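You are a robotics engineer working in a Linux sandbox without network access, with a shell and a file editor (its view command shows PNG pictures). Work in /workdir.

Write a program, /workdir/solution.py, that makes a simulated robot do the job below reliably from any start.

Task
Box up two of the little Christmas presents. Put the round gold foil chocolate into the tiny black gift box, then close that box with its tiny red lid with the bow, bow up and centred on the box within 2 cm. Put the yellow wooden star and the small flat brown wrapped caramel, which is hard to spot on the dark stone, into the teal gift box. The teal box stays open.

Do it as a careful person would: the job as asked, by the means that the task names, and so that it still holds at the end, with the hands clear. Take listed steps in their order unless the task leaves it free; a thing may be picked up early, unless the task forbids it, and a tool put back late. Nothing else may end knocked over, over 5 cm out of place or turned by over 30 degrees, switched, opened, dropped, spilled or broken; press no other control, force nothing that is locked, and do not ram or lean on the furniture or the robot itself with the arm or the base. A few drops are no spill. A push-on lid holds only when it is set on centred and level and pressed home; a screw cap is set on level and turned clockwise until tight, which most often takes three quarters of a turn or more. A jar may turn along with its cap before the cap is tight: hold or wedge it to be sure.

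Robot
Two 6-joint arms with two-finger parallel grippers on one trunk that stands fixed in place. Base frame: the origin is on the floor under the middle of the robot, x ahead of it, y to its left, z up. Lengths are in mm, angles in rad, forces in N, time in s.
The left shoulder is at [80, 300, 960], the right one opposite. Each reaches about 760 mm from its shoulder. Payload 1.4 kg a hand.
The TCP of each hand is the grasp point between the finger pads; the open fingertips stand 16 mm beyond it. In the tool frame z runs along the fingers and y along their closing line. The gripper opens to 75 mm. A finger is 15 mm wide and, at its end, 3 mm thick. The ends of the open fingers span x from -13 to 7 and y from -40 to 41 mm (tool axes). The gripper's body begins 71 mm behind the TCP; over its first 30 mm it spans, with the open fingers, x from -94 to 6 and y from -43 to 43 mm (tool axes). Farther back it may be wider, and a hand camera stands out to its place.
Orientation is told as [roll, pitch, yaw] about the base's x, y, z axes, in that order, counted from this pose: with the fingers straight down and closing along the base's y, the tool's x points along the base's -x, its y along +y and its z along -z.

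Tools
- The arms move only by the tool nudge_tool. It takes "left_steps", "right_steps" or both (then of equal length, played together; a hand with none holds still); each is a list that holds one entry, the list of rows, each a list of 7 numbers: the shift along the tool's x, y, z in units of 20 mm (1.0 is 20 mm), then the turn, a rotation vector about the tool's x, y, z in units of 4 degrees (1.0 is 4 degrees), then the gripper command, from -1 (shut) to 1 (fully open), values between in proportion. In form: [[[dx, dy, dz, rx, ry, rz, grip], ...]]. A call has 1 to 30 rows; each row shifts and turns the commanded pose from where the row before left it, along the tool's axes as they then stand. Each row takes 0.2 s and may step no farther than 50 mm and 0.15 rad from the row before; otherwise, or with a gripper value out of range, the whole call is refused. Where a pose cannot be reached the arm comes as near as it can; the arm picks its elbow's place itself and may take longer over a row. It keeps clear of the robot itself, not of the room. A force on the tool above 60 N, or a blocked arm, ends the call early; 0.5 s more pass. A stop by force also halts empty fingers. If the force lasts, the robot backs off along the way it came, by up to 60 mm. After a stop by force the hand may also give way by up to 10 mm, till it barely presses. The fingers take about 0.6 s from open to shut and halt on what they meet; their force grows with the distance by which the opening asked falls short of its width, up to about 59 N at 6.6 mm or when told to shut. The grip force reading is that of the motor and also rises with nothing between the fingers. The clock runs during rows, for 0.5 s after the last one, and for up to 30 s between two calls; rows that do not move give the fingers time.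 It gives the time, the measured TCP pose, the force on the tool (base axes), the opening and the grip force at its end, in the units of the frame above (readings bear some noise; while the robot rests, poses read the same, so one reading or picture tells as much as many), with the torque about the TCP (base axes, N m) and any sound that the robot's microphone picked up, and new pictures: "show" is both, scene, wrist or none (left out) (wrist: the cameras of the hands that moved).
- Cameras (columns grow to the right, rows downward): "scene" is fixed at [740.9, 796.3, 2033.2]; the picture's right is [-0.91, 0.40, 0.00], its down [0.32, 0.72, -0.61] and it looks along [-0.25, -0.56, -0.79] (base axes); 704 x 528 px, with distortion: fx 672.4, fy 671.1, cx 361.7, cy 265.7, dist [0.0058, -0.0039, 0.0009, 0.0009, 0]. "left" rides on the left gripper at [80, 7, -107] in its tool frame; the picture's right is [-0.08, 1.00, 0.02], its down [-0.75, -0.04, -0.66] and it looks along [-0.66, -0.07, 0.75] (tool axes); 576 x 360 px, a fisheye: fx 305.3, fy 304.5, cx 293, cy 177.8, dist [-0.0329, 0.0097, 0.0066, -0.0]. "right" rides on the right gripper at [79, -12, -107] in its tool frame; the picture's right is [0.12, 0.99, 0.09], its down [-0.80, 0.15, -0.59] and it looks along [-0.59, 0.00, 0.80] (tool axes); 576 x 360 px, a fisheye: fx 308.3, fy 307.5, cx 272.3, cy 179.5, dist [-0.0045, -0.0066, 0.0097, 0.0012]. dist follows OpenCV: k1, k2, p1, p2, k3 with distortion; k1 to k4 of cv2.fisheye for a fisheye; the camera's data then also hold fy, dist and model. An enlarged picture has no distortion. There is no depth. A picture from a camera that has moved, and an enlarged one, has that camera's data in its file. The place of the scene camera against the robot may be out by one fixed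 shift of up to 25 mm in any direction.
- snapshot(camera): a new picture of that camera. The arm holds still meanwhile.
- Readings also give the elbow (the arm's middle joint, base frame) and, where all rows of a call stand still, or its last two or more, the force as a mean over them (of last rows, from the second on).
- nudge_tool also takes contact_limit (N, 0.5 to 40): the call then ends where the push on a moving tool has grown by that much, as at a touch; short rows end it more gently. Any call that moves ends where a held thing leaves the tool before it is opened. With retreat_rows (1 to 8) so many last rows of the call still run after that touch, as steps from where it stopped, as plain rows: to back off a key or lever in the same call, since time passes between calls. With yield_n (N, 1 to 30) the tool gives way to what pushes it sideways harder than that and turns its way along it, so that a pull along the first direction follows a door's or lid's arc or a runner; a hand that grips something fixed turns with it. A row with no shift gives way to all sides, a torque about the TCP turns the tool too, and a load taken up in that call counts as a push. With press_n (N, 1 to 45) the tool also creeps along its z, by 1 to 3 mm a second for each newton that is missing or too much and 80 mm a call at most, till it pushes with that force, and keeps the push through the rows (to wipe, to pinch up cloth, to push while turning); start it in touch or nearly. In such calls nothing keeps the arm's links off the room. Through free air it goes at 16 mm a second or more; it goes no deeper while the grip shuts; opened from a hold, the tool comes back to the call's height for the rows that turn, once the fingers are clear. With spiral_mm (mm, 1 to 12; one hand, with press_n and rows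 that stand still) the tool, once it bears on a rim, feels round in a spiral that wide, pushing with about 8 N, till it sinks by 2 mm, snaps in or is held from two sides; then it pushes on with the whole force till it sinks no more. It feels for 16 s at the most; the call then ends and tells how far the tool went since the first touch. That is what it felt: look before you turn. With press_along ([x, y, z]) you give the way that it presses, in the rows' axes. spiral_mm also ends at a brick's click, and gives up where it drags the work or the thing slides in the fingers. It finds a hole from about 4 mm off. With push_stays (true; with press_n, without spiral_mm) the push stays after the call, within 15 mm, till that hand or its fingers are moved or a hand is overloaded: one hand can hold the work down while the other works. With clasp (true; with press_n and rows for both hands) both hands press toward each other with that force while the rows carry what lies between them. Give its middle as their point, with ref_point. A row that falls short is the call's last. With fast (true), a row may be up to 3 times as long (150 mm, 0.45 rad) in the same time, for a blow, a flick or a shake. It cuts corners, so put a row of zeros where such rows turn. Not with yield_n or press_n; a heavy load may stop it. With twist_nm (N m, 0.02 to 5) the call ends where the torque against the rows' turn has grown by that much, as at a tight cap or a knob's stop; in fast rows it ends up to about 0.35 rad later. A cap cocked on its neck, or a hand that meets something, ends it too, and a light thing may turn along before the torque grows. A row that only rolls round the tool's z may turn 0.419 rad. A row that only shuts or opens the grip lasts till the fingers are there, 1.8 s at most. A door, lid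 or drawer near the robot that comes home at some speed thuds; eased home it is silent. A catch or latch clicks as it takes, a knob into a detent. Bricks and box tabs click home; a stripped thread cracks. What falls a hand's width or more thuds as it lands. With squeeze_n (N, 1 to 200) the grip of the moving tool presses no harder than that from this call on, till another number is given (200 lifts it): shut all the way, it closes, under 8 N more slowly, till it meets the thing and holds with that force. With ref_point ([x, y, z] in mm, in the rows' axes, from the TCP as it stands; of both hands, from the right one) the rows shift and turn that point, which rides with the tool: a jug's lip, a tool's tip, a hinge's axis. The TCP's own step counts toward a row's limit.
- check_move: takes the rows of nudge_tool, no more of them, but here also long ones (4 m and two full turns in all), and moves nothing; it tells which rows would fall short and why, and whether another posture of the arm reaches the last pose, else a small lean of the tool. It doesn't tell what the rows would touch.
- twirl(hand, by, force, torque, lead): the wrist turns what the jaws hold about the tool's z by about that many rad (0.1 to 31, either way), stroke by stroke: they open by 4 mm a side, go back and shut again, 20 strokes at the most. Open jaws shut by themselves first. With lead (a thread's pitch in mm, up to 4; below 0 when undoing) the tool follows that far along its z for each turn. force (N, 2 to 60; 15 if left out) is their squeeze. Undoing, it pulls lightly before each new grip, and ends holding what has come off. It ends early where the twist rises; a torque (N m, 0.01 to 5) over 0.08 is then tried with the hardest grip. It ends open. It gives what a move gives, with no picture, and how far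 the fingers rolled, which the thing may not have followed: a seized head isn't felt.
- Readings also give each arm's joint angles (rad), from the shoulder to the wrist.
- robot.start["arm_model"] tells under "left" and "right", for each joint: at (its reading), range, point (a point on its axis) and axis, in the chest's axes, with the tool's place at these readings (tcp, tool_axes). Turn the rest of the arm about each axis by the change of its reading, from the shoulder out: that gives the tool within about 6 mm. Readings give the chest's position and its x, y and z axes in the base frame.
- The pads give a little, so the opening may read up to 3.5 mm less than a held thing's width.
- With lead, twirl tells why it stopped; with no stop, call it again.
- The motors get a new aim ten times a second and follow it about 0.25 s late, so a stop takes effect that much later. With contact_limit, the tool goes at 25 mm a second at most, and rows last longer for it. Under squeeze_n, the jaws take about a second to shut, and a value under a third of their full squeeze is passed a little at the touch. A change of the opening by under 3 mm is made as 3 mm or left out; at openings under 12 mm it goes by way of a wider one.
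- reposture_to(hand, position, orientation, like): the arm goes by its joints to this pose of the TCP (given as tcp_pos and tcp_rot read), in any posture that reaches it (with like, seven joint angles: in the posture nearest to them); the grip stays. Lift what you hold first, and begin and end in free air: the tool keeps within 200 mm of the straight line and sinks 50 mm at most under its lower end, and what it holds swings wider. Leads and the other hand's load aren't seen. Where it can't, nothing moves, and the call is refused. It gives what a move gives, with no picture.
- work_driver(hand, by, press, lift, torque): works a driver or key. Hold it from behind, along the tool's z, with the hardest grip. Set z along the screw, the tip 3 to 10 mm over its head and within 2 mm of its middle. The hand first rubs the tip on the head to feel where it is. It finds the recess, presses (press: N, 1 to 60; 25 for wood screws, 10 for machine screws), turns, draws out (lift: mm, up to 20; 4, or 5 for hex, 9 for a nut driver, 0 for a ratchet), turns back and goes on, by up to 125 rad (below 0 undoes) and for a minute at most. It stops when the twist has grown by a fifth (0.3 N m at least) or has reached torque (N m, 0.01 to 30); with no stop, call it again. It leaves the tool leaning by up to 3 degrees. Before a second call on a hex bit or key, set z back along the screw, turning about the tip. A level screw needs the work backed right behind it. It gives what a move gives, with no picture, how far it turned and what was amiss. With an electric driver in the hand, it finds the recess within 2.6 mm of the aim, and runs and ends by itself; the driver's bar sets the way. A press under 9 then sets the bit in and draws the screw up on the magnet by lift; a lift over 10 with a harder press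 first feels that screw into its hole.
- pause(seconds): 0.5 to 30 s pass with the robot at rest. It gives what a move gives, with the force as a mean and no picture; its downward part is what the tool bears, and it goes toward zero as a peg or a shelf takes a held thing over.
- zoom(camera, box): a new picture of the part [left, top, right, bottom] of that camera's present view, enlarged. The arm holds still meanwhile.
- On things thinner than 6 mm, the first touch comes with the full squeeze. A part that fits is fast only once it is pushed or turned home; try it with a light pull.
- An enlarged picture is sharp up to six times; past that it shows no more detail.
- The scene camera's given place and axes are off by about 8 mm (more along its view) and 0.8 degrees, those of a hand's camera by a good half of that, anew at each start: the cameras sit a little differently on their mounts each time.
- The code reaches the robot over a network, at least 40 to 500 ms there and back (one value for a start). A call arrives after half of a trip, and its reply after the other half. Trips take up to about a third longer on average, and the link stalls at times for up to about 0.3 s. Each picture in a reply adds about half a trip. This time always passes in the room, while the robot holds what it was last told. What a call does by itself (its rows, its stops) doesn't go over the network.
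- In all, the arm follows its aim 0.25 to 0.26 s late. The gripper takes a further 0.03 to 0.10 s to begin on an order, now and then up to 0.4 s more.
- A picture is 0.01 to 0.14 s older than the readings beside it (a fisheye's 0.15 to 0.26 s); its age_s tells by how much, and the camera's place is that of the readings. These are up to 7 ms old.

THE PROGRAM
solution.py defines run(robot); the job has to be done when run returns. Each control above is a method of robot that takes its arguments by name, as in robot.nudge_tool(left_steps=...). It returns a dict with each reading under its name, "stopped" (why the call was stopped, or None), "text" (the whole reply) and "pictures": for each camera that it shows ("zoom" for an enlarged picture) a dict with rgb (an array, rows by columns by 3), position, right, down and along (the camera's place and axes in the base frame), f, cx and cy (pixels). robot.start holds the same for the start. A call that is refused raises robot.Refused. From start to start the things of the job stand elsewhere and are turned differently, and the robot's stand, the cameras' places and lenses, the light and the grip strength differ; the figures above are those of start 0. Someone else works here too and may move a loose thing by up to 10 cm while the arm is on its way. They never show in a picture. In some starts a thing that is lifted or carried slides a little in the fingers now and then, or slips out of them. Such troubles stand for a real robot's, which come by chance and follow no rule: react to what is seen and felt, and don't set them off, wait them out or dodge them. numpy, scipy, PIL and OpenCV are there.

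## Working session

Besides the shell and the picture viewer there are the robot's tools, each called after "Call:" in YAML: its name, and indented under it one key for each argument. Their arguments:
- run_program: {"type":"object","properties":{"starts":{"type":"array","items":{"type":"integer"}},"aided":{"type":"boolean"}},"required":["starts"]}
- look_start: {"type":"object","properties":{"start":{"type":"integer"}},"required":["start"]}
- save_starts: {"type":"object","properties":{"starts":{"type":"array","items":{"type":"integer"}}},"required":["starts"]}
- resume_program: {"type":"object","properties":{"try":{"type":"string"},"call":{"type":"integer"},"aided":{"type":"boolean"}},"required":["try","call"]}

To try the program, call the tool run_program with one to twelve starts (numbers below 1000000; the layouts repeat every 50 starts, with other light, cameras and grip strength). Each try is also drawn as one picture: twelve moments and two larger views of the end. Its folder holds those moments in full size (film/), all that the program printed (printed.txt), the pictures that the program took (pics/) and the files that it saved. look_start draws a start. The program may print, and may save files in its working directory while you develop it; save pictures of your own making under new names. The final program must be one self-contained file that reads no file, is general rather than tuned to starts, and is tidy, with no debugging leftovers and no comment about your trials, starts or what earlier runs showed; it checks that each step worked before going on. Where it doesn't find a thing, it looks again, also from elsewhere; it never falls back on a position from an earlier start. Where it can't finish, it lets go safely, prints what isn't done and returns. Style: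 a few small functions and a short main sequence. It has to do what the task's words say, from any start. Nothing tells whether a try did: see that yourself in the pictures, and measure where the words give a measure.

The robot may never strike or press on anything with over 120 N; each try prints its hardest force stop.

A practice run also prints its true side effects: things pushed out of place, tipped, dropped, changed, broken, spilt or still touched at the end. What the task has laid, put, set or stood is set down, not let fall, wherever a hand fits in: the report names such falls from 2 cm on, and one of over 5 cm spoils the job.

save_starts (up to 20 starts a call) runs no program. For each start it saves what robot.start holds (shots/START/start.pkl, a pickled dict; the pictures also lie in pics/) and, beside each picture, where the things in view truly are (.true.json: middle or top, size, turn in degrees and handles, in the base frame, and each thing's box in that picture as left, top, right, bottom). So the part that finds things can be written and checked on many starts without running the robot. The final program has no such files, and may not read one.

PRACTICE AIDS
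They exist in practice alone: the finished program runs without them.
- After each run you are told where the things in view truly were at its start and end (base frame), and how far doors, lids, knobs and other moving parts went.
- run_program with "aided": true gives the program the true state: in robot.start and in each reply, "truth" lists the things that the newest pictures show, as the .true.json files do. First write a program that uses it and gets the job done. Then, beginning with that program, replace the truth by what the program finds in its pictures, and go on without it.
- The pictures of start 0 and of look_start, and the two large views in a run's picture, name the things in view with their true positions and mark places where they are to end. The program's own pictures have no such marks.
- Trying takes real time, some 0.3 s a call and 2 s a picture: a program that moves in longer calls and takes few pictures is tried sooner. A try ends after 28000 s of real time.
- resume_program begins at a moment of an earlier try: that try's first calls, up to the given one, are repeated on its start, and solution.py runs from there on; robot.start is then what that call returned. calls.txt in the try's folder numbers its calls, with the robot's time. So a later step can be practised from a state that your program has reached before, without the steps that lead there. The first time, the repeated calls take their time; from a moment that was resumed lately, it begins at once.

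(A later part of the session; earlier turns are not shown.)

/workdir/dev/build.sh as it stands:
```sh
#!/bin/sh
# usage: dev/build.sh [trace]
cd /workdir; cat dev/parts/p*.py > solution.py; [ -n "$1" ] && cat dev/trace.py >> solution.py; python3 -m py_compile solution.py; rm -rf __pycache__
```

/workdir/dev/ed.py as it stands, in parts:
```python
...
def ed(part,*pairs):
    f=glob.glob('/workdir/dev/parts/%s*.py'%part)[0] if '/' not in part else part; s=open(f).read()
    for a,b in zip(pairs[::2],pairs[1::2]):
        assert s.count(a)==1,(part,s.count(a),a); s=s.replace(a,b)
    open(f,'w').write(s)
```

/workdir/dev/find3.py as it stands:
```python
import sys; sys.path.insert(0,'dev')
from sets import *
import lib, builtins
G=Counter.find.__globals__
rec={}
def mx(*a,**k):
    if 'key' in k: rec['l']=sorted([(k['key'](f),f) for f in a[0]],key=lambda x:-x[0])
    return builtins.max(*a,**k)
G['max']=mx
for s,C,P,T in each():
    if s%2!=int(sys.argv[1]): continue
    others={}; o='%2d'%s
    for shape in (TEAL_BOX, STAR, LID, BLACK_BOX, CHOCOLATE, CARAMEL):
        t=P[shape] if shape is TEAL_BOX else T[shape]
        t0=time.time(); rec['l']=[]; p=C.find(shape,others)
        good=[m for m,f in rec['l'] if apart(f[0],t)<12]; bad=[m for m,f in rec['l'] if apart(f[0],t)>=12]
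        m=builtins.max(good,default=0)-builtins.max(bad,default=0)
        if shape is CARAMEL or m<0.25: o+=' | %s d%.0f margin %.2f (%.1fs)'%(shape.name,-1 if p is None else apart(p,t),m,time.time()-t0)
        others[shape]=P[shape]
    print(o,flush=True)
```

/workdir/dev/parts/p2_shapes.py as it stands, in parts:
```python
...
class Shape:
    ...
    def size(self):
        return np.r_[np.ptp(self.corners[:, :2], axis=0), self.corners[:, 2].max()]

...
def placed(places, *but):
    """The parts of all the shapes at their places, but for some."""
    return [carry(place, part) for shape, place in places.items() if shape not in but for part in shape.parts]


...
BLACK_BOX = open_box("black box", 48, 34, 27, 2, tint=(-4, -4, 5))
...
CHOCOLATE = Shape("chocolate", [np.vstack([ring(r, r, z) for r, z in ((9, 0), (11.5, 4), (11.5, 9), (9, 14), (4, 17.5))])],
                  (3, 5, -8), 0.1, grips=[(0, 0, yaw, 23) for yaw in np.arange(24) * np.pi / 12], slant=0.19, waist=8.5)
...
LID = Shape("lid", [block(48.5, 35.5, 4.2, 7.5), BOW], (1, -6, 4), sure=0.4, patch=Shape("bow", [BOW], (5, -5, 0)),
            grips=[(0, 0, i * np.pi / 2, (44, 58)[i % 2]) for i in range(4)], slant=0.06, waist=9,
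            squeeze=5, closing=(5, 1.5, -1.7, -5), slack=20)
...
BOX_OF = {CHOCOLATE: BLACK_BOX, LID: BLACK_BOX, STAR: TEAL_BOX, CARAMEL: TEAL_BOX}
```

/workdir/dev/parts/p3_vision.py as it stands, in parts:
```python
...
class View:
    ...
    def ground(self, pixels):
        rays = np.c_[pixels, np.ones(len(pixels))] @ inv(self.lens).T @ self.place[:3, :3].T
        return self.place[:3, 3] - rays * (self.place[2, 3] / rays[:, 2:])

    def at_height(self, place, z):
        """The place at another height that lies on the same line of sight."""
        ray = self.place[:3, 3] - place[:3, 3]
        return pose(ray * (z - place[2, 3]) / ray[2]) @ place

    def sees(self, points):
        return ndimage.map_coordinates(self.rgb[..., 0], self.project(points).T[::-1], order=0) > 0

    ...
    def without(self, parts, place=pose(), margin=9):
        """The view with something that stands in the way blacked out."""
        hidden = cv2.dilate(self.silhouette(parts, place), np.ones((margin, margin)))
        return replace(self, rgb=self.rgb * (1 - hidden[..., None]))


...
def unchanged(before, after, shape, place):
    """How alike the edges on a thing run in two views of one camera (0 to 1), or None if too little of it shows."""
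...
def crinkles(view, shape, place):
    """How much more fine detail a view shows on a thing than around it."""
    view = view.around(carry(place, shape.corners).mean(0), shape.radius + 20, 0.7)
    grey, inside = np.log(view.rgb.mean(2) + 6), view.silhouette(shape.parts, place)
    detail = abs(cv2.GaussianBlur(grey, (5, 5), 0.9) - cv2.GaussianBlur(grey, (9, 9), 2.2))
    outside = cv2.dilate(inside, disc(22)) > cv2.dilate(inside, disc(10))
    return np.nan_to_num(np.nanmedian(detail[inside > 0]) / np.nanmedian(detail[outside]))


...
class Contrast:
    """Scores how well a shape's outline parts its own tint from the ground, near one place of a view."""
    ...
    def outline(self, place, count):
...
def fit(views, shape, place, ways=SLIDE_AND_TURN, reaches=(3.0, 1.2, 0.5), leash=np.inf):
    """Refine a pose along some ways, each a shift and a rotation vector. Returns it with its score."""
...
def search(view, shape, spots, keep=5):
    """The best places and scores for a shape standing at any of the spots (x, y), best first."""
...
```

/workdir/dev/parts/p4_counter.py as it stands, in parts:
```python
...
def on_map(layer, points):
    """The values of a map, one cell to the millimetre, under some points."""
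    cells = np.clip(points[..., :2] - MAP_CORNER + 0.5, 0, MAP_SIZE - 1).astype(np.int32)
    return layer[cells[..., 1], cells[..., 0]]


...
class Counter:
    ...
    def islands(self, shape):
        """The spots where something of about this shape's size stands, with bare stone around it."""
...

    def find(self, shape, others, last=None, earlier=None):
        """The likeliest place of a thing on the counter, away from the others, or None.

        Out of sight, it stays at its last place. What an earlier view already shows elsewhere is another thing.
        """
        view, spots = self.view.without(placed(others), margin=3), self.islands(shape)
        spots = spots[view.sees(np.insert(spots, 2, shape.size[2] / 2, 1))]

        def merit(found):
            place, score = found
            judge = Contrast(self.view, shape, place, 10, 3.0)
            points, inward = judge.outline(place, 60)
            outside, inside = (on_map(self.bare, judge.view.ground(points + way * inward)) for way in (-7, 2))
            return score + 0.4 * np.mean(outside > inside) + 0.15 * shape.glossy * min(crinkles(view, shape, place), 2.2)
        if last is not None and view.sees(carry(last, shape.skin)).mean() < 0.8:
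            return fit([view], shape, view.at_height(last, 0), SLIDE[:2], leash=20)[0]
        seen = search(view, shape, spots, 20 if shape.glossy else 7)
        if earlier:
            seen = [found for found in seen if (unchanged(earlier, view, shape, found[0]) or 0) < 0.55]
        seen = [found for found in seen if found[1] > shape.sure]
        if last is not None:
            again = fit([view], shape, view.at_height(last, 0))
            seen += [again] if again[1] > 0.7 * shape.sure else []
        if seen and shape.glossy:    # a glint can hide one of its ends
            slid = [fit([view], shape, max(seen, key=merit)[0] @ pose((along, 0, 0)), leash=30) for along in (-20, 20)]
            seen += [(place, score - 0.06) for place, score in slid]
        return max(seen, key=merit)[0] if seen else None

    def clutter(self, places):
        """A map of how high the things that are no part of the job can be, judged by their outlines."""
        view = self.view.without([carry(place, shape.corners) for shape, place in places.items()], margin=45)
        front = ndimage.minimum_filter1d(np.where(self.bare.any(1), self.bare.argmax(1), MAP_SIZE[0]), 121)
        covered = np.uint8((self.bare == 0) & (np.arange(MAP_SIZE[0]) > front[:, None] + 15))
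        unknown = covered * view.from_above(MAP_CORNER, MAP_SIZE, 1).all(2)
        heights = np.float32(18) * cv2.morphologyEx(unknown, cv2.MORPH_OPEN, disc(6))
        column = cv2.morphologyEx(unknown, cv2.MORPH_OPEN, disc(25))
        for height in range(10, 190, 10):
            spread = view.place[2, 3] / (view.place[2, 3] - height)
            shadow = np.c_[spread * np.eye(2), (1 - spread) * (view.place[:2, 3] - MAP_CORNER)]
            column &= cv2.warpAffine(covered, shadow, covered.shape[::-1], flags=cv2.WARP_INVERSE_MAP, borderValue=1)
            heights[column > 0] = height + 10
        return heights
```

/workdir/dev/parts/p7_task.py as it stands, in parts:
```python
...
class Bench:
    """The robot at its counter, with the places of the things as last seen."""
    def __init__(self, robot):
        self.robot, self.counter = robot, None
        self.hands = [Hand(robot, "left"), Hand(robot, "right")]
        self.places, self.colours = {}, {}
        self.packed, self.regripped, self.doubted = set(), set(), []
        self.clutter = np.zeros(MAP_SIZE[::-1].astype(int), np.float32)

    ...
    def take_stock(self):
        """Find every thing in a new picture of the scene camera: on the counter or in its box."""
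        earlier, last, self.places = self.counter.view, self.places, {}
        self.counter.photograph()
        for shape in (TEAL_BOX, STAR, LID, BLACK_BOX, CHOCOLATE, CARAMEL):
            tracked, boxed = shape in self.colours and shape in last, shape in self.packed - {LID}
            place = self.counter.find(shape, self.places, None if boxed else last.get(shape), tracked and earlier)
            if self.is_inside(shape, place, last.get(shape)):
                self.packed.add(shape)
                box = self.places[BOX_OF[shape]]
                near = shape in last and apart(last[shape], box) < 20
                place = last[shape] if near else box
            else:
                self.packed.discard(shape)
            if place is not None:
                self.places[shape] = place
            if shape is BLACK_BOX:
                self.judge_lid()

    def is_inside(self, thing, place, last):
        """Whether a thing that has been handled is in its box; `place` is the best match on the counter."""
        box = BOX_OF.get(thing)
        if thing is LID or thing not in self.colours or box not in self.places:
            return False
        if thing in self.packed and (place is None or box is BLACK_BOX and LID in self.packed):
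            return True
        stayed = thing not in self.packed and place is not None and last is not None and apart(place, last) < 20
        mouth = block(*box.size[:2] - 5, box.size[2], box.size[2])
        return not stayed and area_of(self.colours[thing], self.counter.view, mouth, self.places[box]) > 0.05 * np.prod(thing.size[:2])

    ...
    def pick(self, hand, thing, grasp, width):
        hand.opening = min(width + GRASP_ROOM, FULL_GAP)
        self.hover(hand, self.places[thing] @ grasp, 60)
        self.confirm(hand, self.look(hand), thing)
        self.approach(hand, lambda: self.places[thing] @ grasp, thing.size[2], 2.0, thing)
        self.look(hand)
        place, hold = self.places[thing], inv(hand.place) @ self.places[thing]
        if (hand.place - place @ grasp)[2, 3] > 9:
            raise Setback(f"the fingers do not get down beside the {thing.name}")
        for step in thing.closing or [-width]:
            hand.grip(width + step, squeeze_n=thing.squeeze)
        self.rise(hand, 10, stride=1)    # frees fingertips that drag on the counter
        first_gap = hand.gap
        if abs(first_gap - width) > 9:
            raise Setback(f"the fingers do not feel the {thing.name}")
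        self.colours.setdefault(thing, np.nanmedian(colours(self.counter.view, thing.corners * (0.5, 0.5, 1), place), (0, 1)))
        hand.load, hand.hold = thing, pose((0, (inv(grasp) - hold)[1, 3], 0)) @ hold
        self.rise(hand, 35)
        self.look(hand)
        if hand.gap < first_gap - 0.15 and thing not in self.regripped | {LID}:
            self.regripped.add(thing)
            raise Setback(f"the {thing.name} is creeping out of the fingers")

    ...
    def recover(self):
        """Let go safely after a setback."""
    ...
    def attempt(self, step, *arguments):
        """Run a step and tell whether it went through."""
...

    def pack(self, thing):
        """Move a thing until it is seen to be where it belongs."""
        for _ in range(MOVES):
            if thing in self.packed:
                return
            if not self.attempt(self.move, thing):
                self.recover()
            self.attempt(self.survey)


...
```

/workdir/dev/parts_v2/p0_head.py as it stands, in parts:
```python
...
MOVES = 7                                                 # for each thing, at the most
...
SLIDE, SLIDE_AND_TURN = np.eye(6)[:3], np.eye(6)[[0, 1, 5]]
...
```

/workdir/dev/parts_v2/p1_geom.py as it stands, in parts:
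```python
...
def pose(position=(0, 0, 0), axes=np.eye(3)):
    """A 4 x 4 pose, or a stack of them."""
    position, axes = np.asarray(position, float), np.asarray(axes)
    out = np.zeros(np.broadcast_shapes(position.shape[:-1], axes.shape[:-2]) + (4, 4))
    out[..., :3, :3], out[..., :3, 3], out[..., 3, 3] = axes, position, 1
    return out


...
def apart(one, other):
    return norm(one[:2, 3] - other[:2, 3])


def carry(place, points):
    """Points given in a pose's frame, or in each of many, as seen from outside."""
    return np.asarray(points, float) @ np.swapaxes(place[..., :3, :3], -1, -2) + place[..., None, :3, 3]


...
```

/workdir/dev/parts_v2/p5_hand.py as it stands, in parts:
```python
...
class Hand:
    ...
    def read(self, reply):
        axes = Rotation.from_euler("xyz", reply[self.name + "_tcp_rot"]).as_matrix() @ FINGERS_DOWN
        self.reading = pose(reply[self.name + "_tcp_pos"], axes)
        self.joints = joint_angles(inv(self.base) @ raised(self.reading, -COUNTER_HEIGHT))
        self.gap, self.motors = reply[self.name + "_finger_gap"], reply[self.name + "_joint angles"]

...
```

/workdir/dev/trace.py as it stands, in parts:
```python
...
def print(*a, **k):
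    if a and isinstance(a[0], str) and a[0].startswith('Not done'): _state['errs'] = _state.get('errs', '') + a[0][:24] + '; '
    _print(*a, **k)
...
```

```bash
cd /workdir && python3 - <<'E'
import sys; sys.path.insert(0,'dev')
from ed import ed
s=open('dev/parts/p4_counter.py').read()
a=s.index('    def find(self'); b=s.index('    def clutter(')
s=s[:a]+'''    def standing_alone(self, shape, place):
        """What share of a thing's outline borders on bare stone."""
        judge = Contrast(self.view, shape, place, 10, 3.0)
        points, inward = judge.outline(place, 60)
        outside, inside = (on_map(self.bare, judge.view.ground(points + way * inward)) for way in (-7, 2))
        return np.mean(outside > inside)

    def find(self, shape, others, last=None, earlier=None, misses=()):
        """The likeliest place of a thing on the counter, away from the others, or None.

        Out of sight, it stays at its last place. What an earlier view already shows elsewhere is another thing,
        and each miss, where the fingers felt nothing, counts against a place.
        """
        view, spots = self.view.without(placed(others), margin=3), self.islands(shape)

        def merit(found):
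            place, score = found
            return (score + 0.4 * self.standing_alone(shape, place) + 0.15 * shape.glossy * crinkles(view, shape, place)
                    - 0.1 * sum(apart(place, miss) < 25 for miss in misses))
        if last is not None and view.sees(carry(last, shape.skin)).mean() < 0.8:
            place, score = fit([view], shape, view.at_height(last, 0), SLIDE[:2], leash=20)
            return place if score > shape.sure + 0.15 else view.at_height(last, 0)
        seen = search(view, shape, spots[view.sees(np.insert(spots, 2, shape.size[2] / 2, 1))], 20 if shape.glossy else 7)
        seen = [(place, score) for place, score in seen
                if score > shape.sure and (earlier and unchanged(earlier, view, shape, place) or 0) < 0.55]
        if last is not None:
            again = fit([view], shape, view.at_height(last, 0))
            seen += [again] if again[1] > 0.7 * shape.sure else []
        if seen and shape.glossy:    # a glint can hide one of its ends
            best = max(seen, key=merit)[0]
            slid = [fit([view], shape, best @ pose((along, 0, 0)), leash=30) for along in (-20, 20)]
            seen += [(place, score - 0.06) for place, score in slid]
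        return max(seen, key=merit)[0] if seen else None

'''+s[b:]
open('dev/parts/p4_counter.py','w').write(s)
ed('p3','''    """How much more fine detail a view shows on a thing than around it."""''','''    """How many times more fine detail a view shows on a thing than around it, up to about twice."""''',
'''    return np.nan_to_num(np.nanmedian(detail[inside > 0]) / np.nanmedian(detail[outside]))''','''    return min(np.nan_to_num(np.nanmedian(detail[inside > 0]) / np.nanmedian(detail[outside])), 2.2)''')
ed('p7','''        self.packed, self.regripped, self.doubted = set(), set(), []
''','''        self.packed, self.regripped, self.doubted, self.misses = set(), set(), [], []
        self.moves = dict.fromkeys(BOX_OF, 0)
''','''None if boxed else last.get(shape), tracked and earlier)''','''None if boxed else last.get(shape), tracked and earlier, self.misses)''',
'''        if thing in self.packed and (place is None or box is BLACK_BOX and LID in self.packed):
''','''        covered = box is BLACK_BOX and LID in self.places and self.places[LID][2, 3] > 10
        if thing in self.packed and (place is None or covered):
''','''        if abs(first_gap - width) > 9:
''','''        if abs(first_gap - width) > 9:
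            self.misses.append(place)
''')
s=open('dev/parts/p7_task.py').read()
a=s.index('    def pack(self')
s=s[:a]+'''    def next_thing(self):
        """The first thing that is not where it belongs and is still worth a try. The lid waits for the chocolate."""
        waiting = set() if CHOCOLATE in self.packed else {LID}
        return next((thing for thing in BOX_OF if thing not in self.packed | waiting and self.moves[thing] < MOVES), None)

    def advance(self, thing):
        """Move a thing once, and see what has come of it."""
        self.moves[thing] += 1
        if not self.attempt(self.move, thing):
            self.recover()
        self.attempt(self.survey)


def run(robot):
    bench = Bench(robot)
    if bench.attempt(bench.calibrate) and bench.attempt(bench.survey):
        for thing in iter(bench.next_thing, None):
            bench.advance(thing)
    for thing, box in BOX_OF.items():
        if thing not in bench.packed:
            print(f"Not done: the {thing.name} is not {'on' if thing is LID else 'in'} the {box.name}.")
'''
open('dev/parts/p7_task.py','w').write(s)
E
(OMP_NUM_THREADS=1 python3 dev/find3.py 0 > /tmp/a0 2>&1 & OMP_NUM_THREADS=1 python3 dev/find3.py 1 > /tmp/a1 2>&1; wait); sort -n /tmp/a0 /tmp/a1 | sed 's/ | caramel//;s/margin //;s/ (.*//' | tr '\n' ';'
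```

```text
 0 d4 0.46; 1 d4 0.44; 4 d2 0.40; 5 d7 0.37; 6 d5 0.30; 7 d2 0.32; 8 d3 0.44; 9 d3 0.19;10 d2 0.38;12 d3 0.56;13 d2 0.41;14 d1 0.18;15 d2 0.24;16 d2 0.13;17 d5 0.34;18 d1 0.48;19 d3 0.26;20 d1 0.15;21 d2 0.35;22 d3 0.38;23 d4 0.33;24 d2 0.31;25 d3 0.25;26 d3 0.41;27 d2 0.30;28 d2 0.29;29 d6 0.14;30 d2 0.19;31 d2 0.32;32 d3 0.27;33 d1 0.25;34 d6 0.23;35 d4 0.34;36 d5 0.28;37 d5 0.23;38 d2 0.37;39 d6 0.03;51 d2 0.41;55 d1 0.39;64 d5 0.34;69 d5 0.28;72 d4 0.28;76 d2 0.44;80 d1 0.24;81 d3 0.18;
```

```bash
cd /workdir && dev/build.sh t
```

```text
(no output)
```

Call:
run_program:
  starts: [100,102,103,104,106,107,108,110,112,116,117,118]

```text
start 100: the program ran to its end; ended at 452 s after 322 calls; force stops 0; side effects: none; picture: runs/035_start100/film.png
truly, at the start (base frame, mm): foil chocolate middle [480.0, -80.0, 916.0], turned 161.0 degrees; small gift box middle [488.0, -278.0, 920.0], turned 175.0 degrees; lid with a bow middle [508.0, 446.0, 917.0], turned -14.0 degrees; wooden star middle [508.0, -342.0, 915.0], turned -27.0 degrees; gift box middle [621.0, 153.0, 938.0], turned 111.0 degrees; wrapped caramel middle [443.0, 124.0, 916.0], turned 32.0 degrees; box lid middle [421.0, -604.0, 928.0], turned -131.0 degrees; front packing tape middle [620.0, -271.0, 992.0], turned -95.0 degrees
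truly, at the end (base frame, mm): foil chocolate middle [486.0, -278.0, 920.0], turned -121.0 degrees; small gift box middle [487.0, -278.0, 920.0], turned 175.0 degrees; lid with a bow middle [488.0, -279.0, 944.0], turned 174.0 degrees; wooden star middle [614.0, 155.0, 919.0], turned 7.0 degrees; gift box middle [621.0, 153.0, 938.0], turned 111.0 degrees; wrapped caramel middle [623.0, 154.0, 936.0], turned 87.0 degrees; box lid middle [421.0, -604.0, 928.0], turned -131.0 degrees
truly, parts that move: top kitchen chest drawer slides from 0 (shut) to 585 (open) mm: 0 at the start, 0 to 0 on the way, 0 at the end; second kitchen chest drawer slides from 0 (shut) to 585 (open) mm: 0 at the start, 0 to 0 on the way, 0 at the end
                                                                                                                                                                                                                                                                                                                                                                                                                                                                                                                                                                                                                                                                                                                                                                                                                                                                                                                                                                                                                                                                                                                                                                                                                                                                                                                                                                                                                                                                                                                                                                                                                                                                                                                        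                                                                                                                                                                                                                                                                                                                                                                                                                                                                                                                                                                                                                                                                                                                                                                                                                                                          real 718 s cpu 88

start 102: the program ran to its end; ended at 422 s after 283 calls; force stops 0; side effects: wooden star was let fall 2 cm into its place; picture: runs/035_start102/film.png
truly, at the start (base frame, mm): foil chocolate middle [488.0, -154.0, 925.0], turned 132.0 degrees; small gift box middle [495.0, -269.0, 930.0], turned 74.0 degrees; lid with a bow middle [582.0, -159.0, 926.0], turned -53.0 degrees; wooden star middle [677.0, 332.0, 924.0], turned -57.0 degrees; gift box middle [556.0, 210.0, 947.0], turned -34.0 degrees; wrapped caramel middle [587.0, -28.0, 926.0], turned 101.0 degrees; front packing tape middle [709.0, -320.0, 1001.0], turned -93.0 degrees; mug middle [798.0, 255.0, 965.0], turned -140.0 degrees; box lid middle [580.0, -636.0, 937.0], turned -88.0 degrees; teaspoon middle [823.0, 127.0, 920.0], turned -147.0 degrees
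truly, at the end (base frame, mm): foil chocolate middle [492.0, -269.0, 929.0], turned 103.0 degrees; small gift box middle [495.0, -269.0, 930.0], turned 74.0 degrees; lid with a bow middle [495.0, -270.0, 953.0], turned -109.0 degrees; wooden star middle [560.0, 210.0, 928.0], turned -79.0 degrees; gift box middle [556.0, 210.0, 947.0], turned -34.0 degrees; wrapped caramel middle [553.0, 211.0, 946.0], turned 108.0 degrees; box lid middle [580.0, -636.0, 937.0], turned -88.0 degrees
truly, parts that move: top kitchen chest drawer slides from 0 (shut) to 585 (open) mm: 0 at the start, 0 to 0 on the way, 0 at the end; second kitchen chest drawer slides from 0 (shut) to 585 (open) mm: 0 at the start, 0 to 0 on the way, 0 at the end
                                                                                                                                                                                                                                                                                                                                                                                                                                                                                                                                                                                                                                                                                                                                                                                                                                                                                                                                                                                                                                                                                                                                                                                                                                                                                                                                                                                                                                                                                                                                                                                                                                                                                                                       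                                                                                                                                                                                                                                                                                                                                                                                                                                                                                                                                                                                                                                                                                                                                                                                                                                                          real 685 s cpu 112

start 103: the program ran to its end; ended at 310 s after 225 calls; force stops 0; side effects: none; picture: runs/035_start103/film.png
truly, at the start (base frame, mm): foil chocolate middle [530.0, -177.0, 919.0], turned -47.0 degrees; small gift box middle [498.0, -419.0, 924.0], turned 139.0 degrees; lid with a bow middle [442.0, -177.0, 920.0], turned 48.0 degrees; wooden star middle [445.0, 259.0, 919.0], turned 51.0 degrees; gift box middle [487.0, 126.0, 942.0], turned 76.0 degrees; wrapped caramel middle [516.0, -48.0, 920.0], turned 66.0 degrees; front packing tape middle [619.0, -409.0, 996.0], turned -95.0 degrees; marker pen middle [695.0, -217.0, 919.0], turned -105.0 degrees; top kitchen chest drawer middle [657.0, -114.0, 779.0], slid to 0.0 (shut 0.0, open 585.0); mug middle [681.0, 182.0, 960.0], turned -154.0 degrees; marker cap middle [744.0, -232.0, 919.0], turned -105.0 degrees
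truly, at the end (base frame, mm): foil chocolate middle [498.0, -420.0, 923.0], turned -50.0 degrees; small gift box middle [498.0, -419.0, 924.0], turned 138.0 degrees; lid with a bow middle [498.0, -419.0, 947.0], turned -41.0 degrees; wooden star middle [485.0, 127.0, 923.0], turned 41.0 degrees; gift box middle [487.0, 126.0, 942.0], turned 76.0 degrees; wrapped caramel middle [486.0, 128.0, 940.0], turned 45.0 degrees; box lid middle [475.0, -707.0, 932.0], turned -67.0 degrees; front packing tape middle [619.0, -409.0, 996.0], turned -95.0 degrees
truly, parts that move: top kitchen chest drawer slides from 0 (shut) to 585 (open) mm: 0 at the start, 0 to 0 on the way, 0 at the end; second kitchen chest drawer slides from 0 (shut) to 585 (open) mm: 0 at the start, 0 to 0 on the way, 0 at the end
                                                                                                                                                                                                                                                                                                                                                                                                                                                                                                                                                                                                                                                                                                                                                                                                                                                                                                                                                                                                                                                                                                                                                                                                                                                                                                                                                                                                                                                                                                                                                                                                                                                  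                                                                                                                                                                                                                                                                                                                                                                                                                                                                                                                                                                                                                                                                                                                                                                                                                                                                                                                                real 505 s cpu 63

start 104: the program ran to its end; ended at 314 s after 212 calls; force stops 0; side effects: none; picture: runs/035_start104/film.png
truly, at the start (base frame, mm): foil chocolate middle [404.0, -180.0, 920.0], turned -55.0 degrees; small gift box middle [521.0, -283.0, 925.0], turned -154.0 degrees; lid with a bow middle [587.0, -178.0, 921.0], turned 49.0 degrees; wooden star middle [511.0, 327.0, 920.0], turned 117.0 degrees; gift box middle [603.0, 95.0, 943.0], turned -172.0 degrees; wrapped caramel middle [414.0, 141.0, 921.0], turned 5.0 degrees; front packing tape middle [648.0, -336.0, 997.0], turned -88.0 degrees; marker pen middle [699.0, -136.0, 920.0], turned -98.0 degrees; box lid middle [559.0, -657.0, 933.0], turned -116.0 degrees; top kitchen chest drawer middle [648.0, -39.0, 779.0], slid to 0.0 (shut 0.0, open 585.0); mug middle [733.0, 335.0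, 961.0], turned -88.0 degrees
truly, at the end (base frame, mm): small gift box middle [521.0, -283.0, 925.0], turned -154.0 degrees; lid with a bow middle [521.0, -284.0, 948.0], turned 28.0 degrees; wooden star middle [597.0, 95.0, 924.0], turned 91.0 degrees; gift box middle [603.0, 95.0, 943.0], turned -172.0 degrees; wrapped caramel middle [604.0, 93.0, 941.0], turned 73.0 degrees
truly, parts that move: top kitchen chest drawer slides from 0 (shut) to 585 (open) mm: 0 at the start, 0 to 0 on the way, 0 at the end; second kitchen chest drawer slides from 0 (shut) to 585 (open) mm: 0 at the start, 0 to 0 on the way, 0 at the end; filter tap handle turns from 0 (shut) to 90 (open) degrees: -0 at the start, -0 to -0 on the way, -0 at the end
                                                                                                                                                                                                                                                                                                                                                                                                                                                                                                                                                                                                                                                                                                                                                                                                                                                                                                                                                                                                                                                                                                                                                                                                                                                                                                                                                                                                                                                                                                                                                                                                                                                                                                            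                                                                                                                                                                                                                                                                                                                                                                                                                                                                                                                                                                                                                                                                                                                                                                                                                                                                      real 533 s cpu 89

start 106: the program ran to its end; ended at 484 s after 296 calls; force stops 0; side effects: none; picture: runs/035_start106/film.png
truly, at the start (base frame, mm): foil chocolate middle [571.0, -342.0, 909.0], turned 16.0 degrees; small gift box middle [425.0, -180.0, 914.0], turned -49.0 degrees; lid with a bow middle [414.0, 192.0, 910.0], turned 23.0 degrees; wooden star middle [539.0, -399.0, 909.0], turned 21.0 degrees; gift box middle [635.0, 60.0, 932.0], turned -7.0 degrees; wrapped caramel middle [419.0, -88.0, 910.0], turned -170.0 degrees; front packing tape middle [643.0, -378.0, 986.0], turned -89.0 degrees; mug middle [694.0, 288.0, 950.0], turned -122.0 degrees; marker pen middle [699.0, -179.0, 909.0], turned -99.0 degrees; top kitchen chest drawer middle [651.0, -80.0, 769.0], slid to 0.0 (shut 0.0, open 585.0); plastic cup middle [694.0, 504.0, 800.0], turned -84.0 degrees
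truly, at the end (base frame, mm): foil chocolate middle [425.0, -183.0, 913.0], turned 59.0 degrees; small gift box middle [425.0, -182.0, 914.0], turned -49.0 degrees; lid with a bow middle [425.0, -181.0, 935.0], turned -49.0 degrees; wooden star middle [638.0, 42.0, 913.0], turned 138.0 degrees; gift box middle [634.0, 60.0, 932.0], turned -6.0 degrees; wrapped caramel middle [628.0, 54.0, 930.0], turned -123.0 degrees
truly, parts that move: top kitchen chest drawer slides from 0 (shut) to 585 (open) mm: 0 at the start, 0 to 0 on the way, 0 at the end; second kitchen chest drawer slides from 0 (shut) to 585 (open) mm: 0 at the start, 0 to 0 on the way, 0 at the end
                                                                                                                                                                                                                                                                                                                                                                                                                                                                                                                                                                                                                                                                                                                                                                                                                                                                                                                                                                                                                                                                                                                                                                                                                                                                                                                                                                                                                                                                                                                                                                                                                                                                                                                                                                                        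                                                                                                                                                                                                                                                                                                                                                                                                                                                                                                                                                                                                                                                                                                                                                      #109 the lid is not where it was;  real 788 s cpu 116

start 107: the program ran to its end; ended at 389 s after 231 calls; force stops 0; side effects: none; picture: runs/035_start107/film.png
truly, at the start (base frame, mm): foil chocolate middle [616.0, -69.0, 924.0], turned 41.0 degrees; small gift box middle [501.0, -324.0, 929.0], turned 143.0 degrees; lid with a bow middle [650.0, -211.0, 925.0], turned 91.0 degrees; wooden star middle [530.0, 306.0, 923.0], turned 0.0 degrees; gift box middle [692.0, 225.0, 946.0], turned 83.0 degrees; wrapped caramel middle [529.0, 182.0, 925.0], turned -102.0 degrees; box lid middle [530.0, -560.0, 936.0], turned -71.0 degrees; teaspoon middle [841.0, 220.0, 919.0], turned 171.0 degrees; front packing tape middle [717.0, -249.0, 1000.0], turned -93.0 degrees; top kitchen chest drawer middle [745.0, 47.0, 783.0], slid to 0.0 (shut 0.0, open 585.0)
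truly, at the end (base frame, mm): foil chocolate middle [503.0, -325.0, 928.0], turned 4.0 degrees; small gift box middle [501.0, -322.0, 929.0], turned 142.0 degrees; lid with a bow middle [500.0, -323.0, 950.0], turned 142.0 degrees; wooden star middle [703.0, 226.0, 927.0], turned -54.0 degrees; gift box middle [692.0, 225.0, 946.0], turned 83.0 degrees; wrapped caramel middle [691.0, 229.0, 945.0], turned -84.0 degrees; box lid middle [530.0, -560.0, 936.0], turned -71.0 degrees
truly, parts that move: top kitchen chest drawer slides from 0 (shut) to 585 (open) mm: 0 at the start, 0 to 0 on the way, 0 at the end; second kitchen chest drawer slides from 0 (shut) to 585 (open) mm: 0 at the start, 0 to 0 on the way, 0 at the end
                                                                                                                                                                                                                                                                                                                                                                                                                                                                                                                                                                                                                                                                                                                                                                                                                                                                                                                                                                                                                                                                                                                                                                                                                                                                                                                                                                                                                                                                                                                                                                                                                                                                                                                          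                                                                                                                                                                                                                                                                                                                                                                                                                                                                                                                                                                                                                                                                                                                                                                                                                                                        real 595 s cpu 80

start 108: the program ran to its end; ended at 533 s after 348 calls; force stops 0; side effects: none; picture: runs/035_start108/film.png
truly, at the start (base frame, mm): foil chocolate middle [501.0, -145.0, 916.0], turned -64.0 degrees; small gift box middle [496.0, -301.0, 921.0], turned 163.0 degrees; lid with a bow middle [485.0, 329.0, 917.0], turned -137.0 degrees; wooden star middle [423.0, -242.0, 915.0], turned 37.0 degrees; gift box middle [494.0, 214.0, 938.0], turned -21.0 degrees; wrapped caramel middle [427.0, 77.0, 917.0], turned 1.0 degrees; front packing tape middle [624.0, -326.0, 992.0], turned -89.0 degrees; marker pen middle [677.0, -127.0, 916.0], turned -99.0 degrees; mug middle [600.0, 328.0, 956.0], turned -165.0 degrees; top kitchen chest drawer middle [629.0, -29.0, 775.0], slid to 0.0 (shut 0.0, open 585.0); box lid middle [470.0, -646.0, 928.0], turned -135.0 degrees; marker cap middle [729.0, -136.0, 915.0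], turned -99.0 degrees
truly, at the end (base frame, mm): foil chocolate middle [495.0, -299.0, 920.0], turned -82.0 degrees; small gift box middle [495.0, -300.0, 921.0], turned 162.0 degrees; lid with a bow middle [495.0, -298.0, 944.0], turned -19.0 degrees; wooden star middle [490.0, 218.0, 919.0], turned 38.0 degrees; gift box middle [494.0, 214.0, 938.0], turned -21.0 degrees; wrapped caramel middle [491.0, 210.0, 937.0], turned 132.0 degrees; box lid middle [470.0, -646.0, 928.0], turned -135.0 degrees; mug middle [600.0, 328.0, 956.0], turned -165.0 degrees
truly, parts that move: top kitchen chest drawer slides from 0 (shut) to 585 (open) mm: 0 at the start, 0 to 0 on the way, 0 at the end; second kitchen chest drawer slides from 0 (shut) to 585 (open) mm: 0 at the start, 0 to 0 on the way, 0 at the end; filter tap handle turns from 0 (shut) to 90 (open) degrees: -0 at the start, -0 to -0 on the way, -0 at the end
                                                                                                                                                                                                                                                                                                                                                                                                                                                                                                                                                                                                                                                                                                                                                                                                                                                                                                                                                                                                                                                                                                                                                                                                                                                                                                                                                                                                                                                                                                                     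                                                                                                                                                                                                                                                                                                                                                                                                                                                                                                                                                                                                                                                                                                                                                                                                                                                                                                                                                                                                                         #107 the lid is not where it was;  real 867 s cpu 131

start 110: the program ran to its end; ended at 517 s after 274 calls; force stops 0; side effects: none; picture: runs/035_start110/film.png
truly, at the start (base frame, mm): foil chocolate middle [496.0, 6.0, 920.0], turned 29.0 degrees; small gift box middle [625.0, -299.0, 925.0], turned -151.0 degrees; lid with a bow middle [593.0, -217.0, 921.0], turned -66.0 degrees; wooden star middle [507.0, 322.0, 919.0], turned 68.0 degrees; gift box middle [566.0, 180.0, 942.0], turned -145.0 degrees; wrapped caramel middle [569.0, -49.0, 921.0], turned -173.0 degrees; mug middle [756.0, 273.0, 960.0], turned -107.0 degrees; front packing tape middle [720.0, -318.0, 996.0], turned -91.0 degrees
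truly, at the end (base frame, mm): foil chocolate middle [625.0, -300.0, 924.0], turned -20.0 degrees; small gift box middle [625.0, -299.0, 925.0], turned -151.0 degrees; lid with a bow middle [625.0, -298.0, 946.0], turned -150.0 degrees; wooden star middle [563.0, 189.0, 923.0], turned 44.0 degrees; gift box middle [566.0, 180.0, 942.0], turned -145.0 degrees; wrapped caramel middle [561.0, 181.0, 941.0], turned 98.0 degrees
truly, parts that move: top kitchen chest drawer slides from 0 (shut) to 585 (open) mm: 0 at the start, 0 to 0 on the way, 0 at the end; second kitchen chest drawer slides from 0 (shut) to 585 (open) mm: 0 at the start, 0 to 0 on the way, 0 at the end
                                                                                                                                                                                                                                                                                                                                                                                                                                                                                                                                                                                                                                                                                                                                                                                                                                                                                                                                                                                                                                                                                                                                                                                                                                                                                                                                                                                                                                                                                                                                                                                                                                                                                                                                                                                   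                                                                                                                                                                                                                                                                                                                                                                                                                                                                                                                                                                                                                                                                                                                                                                                              real 777 s cpu 119

start 112: the program ran to its end; ended at 382 s after 234 calls; force stops 0; side effects: none; picture: runs/035_start112/film.png
truly, at the start (base frame, mm): foil chocolate middle [532.0, -98.0, 927.0], turned -41.0 degrees; small gift box middle [442.0, -182.0, 932.0], turned -146.0 degrees; lid with a bow middle [580.0, -349.0, 928.0], turned -81.0 degrees; wooden star middle [426.0, 303.0, 926.0], turned 135.0 degrees; gift box middle [597.0, 100.0, 949.0], turned 14.0 degrees; wrapped caramel middle [440.0, 144.0, 928.0], turned 60.0 degrees; front packing tape middle [660.0, -292.0, 1003.0], turned -89.0 degrees; mug middle [717.0, 344.0, 967.0], turned -158.0 degrees; box lid middle [518.0, -688.0, 939.0], turned -66.0 degrees
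truly, at the end (base frame, mm): foil chocolate middle [442.0, -182.0, 931.0], turned -106.0 degrees; small gift box middle [442.0, -182.0, 932.0], turned -146.0 degrees; lid with a bow middle [442.0, -182.0, 953.0], turned -146.0 degrees; wooden star middle [587.0, 105.0, 930.0], turned 65.0 degrees; gift box middle [596.0, 103.0, 949.0], turned 13.0 degrees; wrapped caramel middle [599.0, 99.0, 948.0], turned 77.0 degrees; box lid middle [518.0, -688.0, 939.0], turned -66.0 degrees
truly, parts that move: top kitchen chest drawer slides from 0 (shut) to 585 (open) mm: 0 at the start, 0 to 0 on the way, 0 at the end; second kitchen chest drawer slides from 0 (shut) to 585 (open) mm: 0 at the start, 0 to 0 on the way, 0 at the end
                                                                                                                                                                                                                                                                                                                                                                                                                                                                                                                                                                                                                                                                                                                                                                                                                                                                                                                                                                                                                                                                                                                                                                                                                                                                                                                                                                                                                                                                                                                                                                                                                                                                                                                        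                                                                                                                                                                                                                                                                                                                                                                                                                                                                                                                                                                                                                                                                                                                                                                                                                                                          real 560 s cpu 62

start 116: the program ran to its end; ended at 495 s after 298 calls; force stops 0; side effects: none; picture: runs/035_start116/film.png
truly, at the start (base frame, mm): foil chocolate middle [617.0, -149.0, 927.0], turned -132.0 degrees; small gift box middle [546.0, -246.0, 932.0], turned 140.0 degrees; lid with a bow middle [495.0, 305.0, 928.0], turned 43.0 degrees; wooden star middle [452.0, -309.0, 927.0], turned 68.0 degrees; gift box middle [633.0, 166.0, 950.0], turned 23.0 degrees; wrapped caramel middle [465.0, 84.0, 928.0], turned 142.0 degrees; front packing tape middle [643.0, -311.0, 1004.0], turned -97.0 degrees; marker pen middle [723.0, -121.0, 927.0], turned -107.0 degrees
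truly, at the end (base frame, mm): foil chocolate middle [548.0, -246.0, 931.0], turned -88.0 degrees; small gift box middle [546.0, -247.0, 932.0], turned 140.0 degrees; lid with a bow middle [547.0, -246.0, 955.0], turned -36.0 degrees; wooden star middle [626.0, 170.0, 931.0], turned 76.0 degrees; gift box middle [633.0, 166.0, 950.0], turned 24.0 degrees; wrapped caramel middle [634.0, 163.0, 948.0], turned 86.0 degrees; box lid middle [500.0, -665.0, 940.0], turned -71.0 degrees
truly, parts that move: top kitchen chest drawer slides from 0 (shut) to 585 (open) mm: 0 at the start, 0 to 0 on the way, 0 at the end; second kitchen chest drawer slides from 0 (shut) to 585 (open) mm: 0 at the start, 0 to 0 on the way, 0 at the end
                                                                                                                                                                                                                                                                                                                                                                                                                                                                                                                                                                                                                                                                                                                                                                                                                                                                                                                                                                                                                                                                                                                                                                                                                                                                                                                                                                                                                                                                                                                                                                                                                                                                                                                          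                                                                                                                                                                                                                                                                                                                                                                                                                                                                                                                                                                                                                                                                                                                                                                                                                                                       real 770 s cpu 112

start 117: the program ran to its end; ended at 516 s after 282 calls; force stops 0; side effects: none; picture: runs/035_start117/film.png
truly, at the start (base frame, mm): foil chocolate middle [587.0, -144.0, 919.0], turned -49.0 degrees; small gift box middle [479.0, -389.0, 924.0], turned -130.0 degrees; lid with a bow middle [413.0, 328.0, 920.0], turned -63.0 degrees; wooden star middle [401.0, -53.0, 918.0], turned 109.0 degrees; gift box middle [589.0, 223.0, 941.0], turned -158.0 degrees; wrapped caramel middle [403.0, 238.0, 920.0], turned 86.0 degrees; front packing tape middle [630.0, -270.0, 995.0], turned -88.0 degrees; box lid middle [489.0, -658.0, 931.0], turned -127.0 degrees; marker pen middle [682.0, -70.0, 919.0], turned -98.0 degrees; mug middle [653.0, 403.0, 959.0], turned -144.0 degrees
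truly, at the end (base frame, mm): foil chocolate middle [479.0, -391.0, 923.0], turned -66.0 degrees; small gift box middle [479.0, -390.0, 924.0], turned -130.0 degrees; lid with a bow middle [480.0, -391.0, 945.0], turned -130.0 degrees; wooden star middle [597.0, 226.0, 922.0], turned -105.0 degrees; gift box middle [589.0, 223.0, 941.0], turned -158.0 degrees; wrapped caramel middle [589.0, 224.0, 940.0], turned 84.0 degrees; box lid middle [489.0, -658.0, 931.0], turned -127.0 degrees
truly, parts that move: top kitchen chest drawer slides from 0 (shut) to 585 (open) mm: 0 at the start, 0 to 0 on the way, 0 at the end; second kitchen chest drawer slides from 0 (shut) to 585 (open) mm: 0 at the start, 0 to 0 on the way, 0 at the end
                                                                                                                                                                                                                                                                                                                                                                                                                                                                                                                                                                                                                                                                                                                                                                                                                                                                                                                                                                                                                                                                                                                                                                                                                                                                                                                                                                                                                                                                                                                                                                                                                                                                                                                   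                                                                                                                                                                                                                                                                                                                                                                                                                                                                                                                                                                                                                                                                                                                                                                                                                                                               real 715 s cpu 71

start 118: the program ran to its end; ended at 478 s after 319 calls; force stops 0; side effects: wooden star was let fall 3 cm into its place; picture: runs/035_start118/film.png
truly, at the start (base frame, mm): foil chocolate middle [616.0, 96.0, 923.0], turned -103.0 degrees; small gift box middle [524.0, -42.0, 928.0], turned 74.0 degrees; lid with a bow middle [536.0, 260.0, 924.0], turned 177.0 degrees; wooden star middle [648.0, -329.0, 923.0], turned -24.0 degrees; gift box middle [718.0, 260.0, 946.0], turned 150.0 degrees; wrapped caramel middle [516.0, 91.0, 924.0], turned 157.0 degrees; box lid middle [632.0, -557.0, 936.0], turned -147.0 degrees; front packing tape middle [763.0, -233.0, 1000.0], turned -88.0 degrees; mug middle [784.0, 373.0, 964.0], turned -88.0 degrees; teaspoon middle [846.0, 205.0, 920.0], turned -154.0 degrees; top kitchen chest drawer middle [764.0, 65.0, 782.0], slid to 0.0 (shut 0.0, open 585.0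)
truly, at the end (base frame, mm): foil chocolate middle [524.0, -43.0, 927.0], turned -83.0 degrees; small gift box middle [524.0, -42.0, 928.0], turned 75.0 degrees; lid with a bow middle [525.0, -44.0, 951.0], turned 76.0 degrees; wooden star middle [719.0, 258.0, 927.0], turned -42.0 degrees; gift box middle [719.0, 260.0, 946.0], turned 150.0 degrees; wrapped caramel middle [725.0, 268.0, 944.0], turned 93.0 degrees
truly, parts that move: top kitchen chest drawer slides from 0 (shut) to 585 (open) mm: 0 at the start, 0 to 0 on the way, 0 at the end; second kitchen chest drawer slides from 0 (shut) to 585 (open) mm: 0 at the start, 0 to 0 on the way, 0 at the end
                                                                                                                                                                                                                                                                                                                                                                                                                                                                                                                                                                                                                                                                                                                                                                                                                                                                                                                                                                                                                                                                                                                                                                                                                                                                                                                                                                                                                                                                                                                                                                                                                                                                                                                                                                                        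                                                                                                                                                                                                                                                                                                                                                                                                                                                                                                                                                                                                                                                                                                                                                                                          real 716 s cpu 76
```

View /workdir/runs/035_start104/film.png

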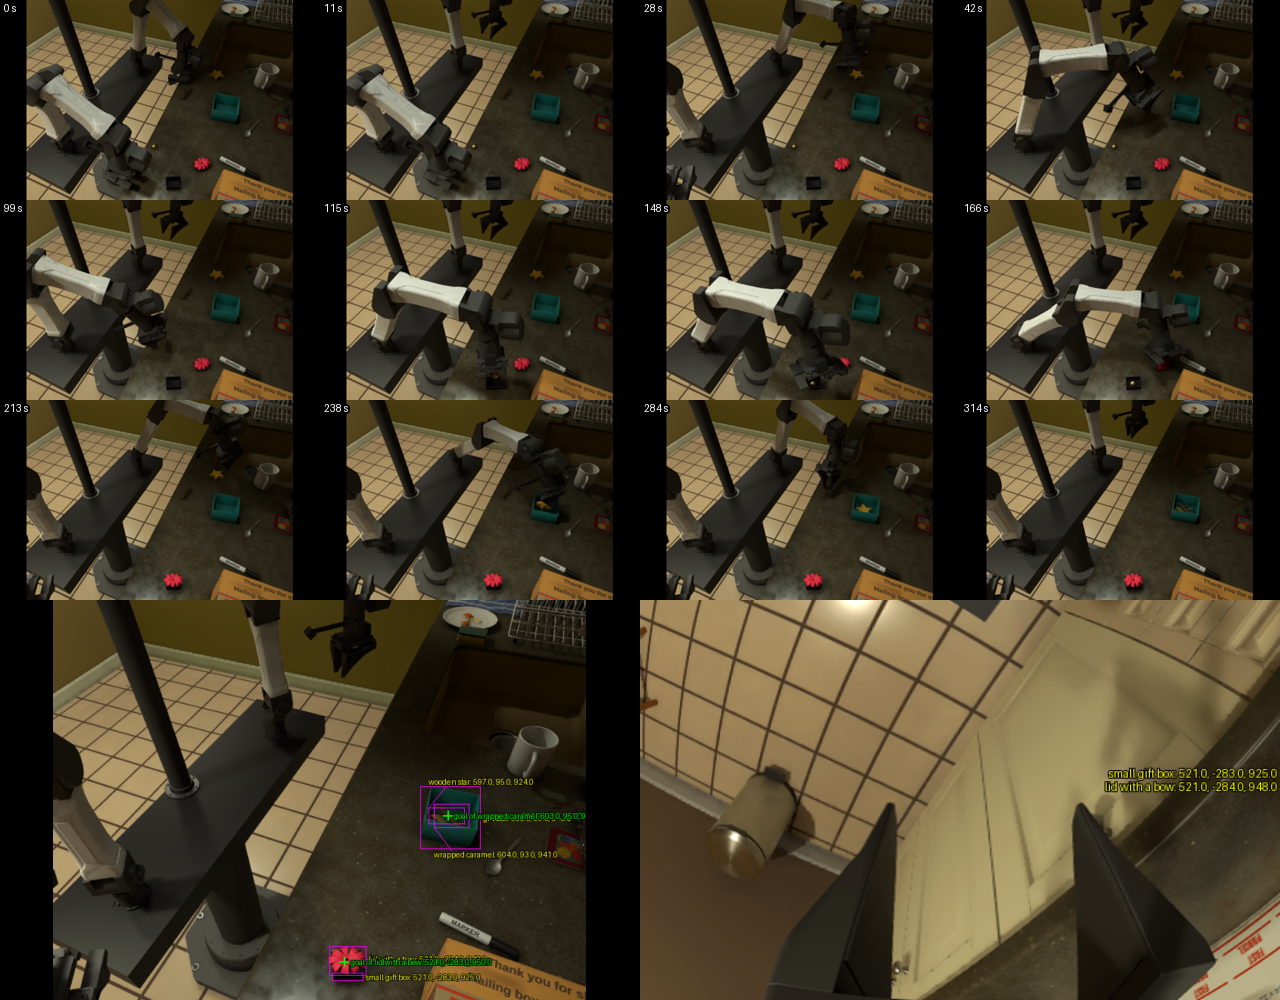

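```bash
cd /workdir; for s in 102 118; do grep "plan_move.*star\|best_seat.*teal\|SLID\|grip\|touch_down" runs/035_start$s/printed.txt | sed -n '/star/,$p' | head -14 | cut -c1-150; done
```

```text
    plan_move (left right) . . star teal box . -> (left [19.7 -14.3 18.0 y144 t52] 44 [470.0 10.0 0.0 y-6 t0])
#164 touch_down . left [657.7 309.1 18.0 y176 t52]
    grip 0.0 -> gap 43.7 force 20.0 [656.2 308.7 17.4 y176 t52]
#179 touch_down . left [486.9 -5.0 17.3 y138 t52]
    grip 58.7 -> gap 58.5 force 0.1 [487.5 -4.4 17.4 y138 t52]
    plan_move (left right) . . star teal box . -> (left [-8.0 -24.7 19.8 y72 t35] 44 None)
#204 touch_down . left [489.9 -7.1 19.8 y135 t35]
    grip 0.0 -> gap 43.7 force 19.1 [488.7 -7.4 19.4 y135 t35]
    best_seat . left teal box -> [0.8 -1.8 24.6 y30 t14]
    best_seat . left teal box -> [0.8 -1.8 24.6 y30 t14]
#220 touch_down . left [535.7 183.0 49.5 y153 t49]
    grip 48.7 -> gap 48.8 force 0.0 [534.9 182.8 47.6 y153 t49]
#249 touch_down . left [535.8 -43.5 18.3 y177 t50]
    grip 0.0 -> gap 28.1 force 11.7 [534.9 -43.2 17.0 y176 t50]
    plan_move (left right) . . star teal box . -> (right [-10.5 32.3 19.8 y108 t35] 44 [545.0 -135.0 0.0 y50 t0])
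#200 touch_down . right [602.7 -312.3 19.8 y173 t35]
    grip 0.0 -> gap 43.8 force 20.8 [602.9 -311.8 19.8 y173 t35]
#213 touch_down . right [513.4 -122.4 19.3 y158 t35]
    grip 58.8 -> gap 58.9 force 0.1 [513.2 -121.9 20.0 y158 t35]
    plan_move (left right) . . star teal box . -> (left [-11.4 34.0 18.0 y103 t54] 44 None)
#238 touch_down . left [511.5 -120.9 18.0 y152 t54]
    grip 0.0 -> gap 44.2 force 21.8 [512.6 -122.7 17.9 y152 t54]
    best_seat . left teal box -> [-6.2 -3.2 44.1 y-15 t0]
    best_seat . left teal box -> [-6.2 -3.2 44.1 y-15 t0]
#253 touch_down . left [678.6 286.5 62.2 y148 t54]
    grip 49.2 -> gap 49.3 force 0.1 [679.5 286.7 59.0 y149 t53]
#283 touch_down . left [501.5 103.5 20.6 y-122 t36]
    grip 0.0 -> gap 27.5 force 14.9 [499.9 105.1 20.6 y-122 t36]
```

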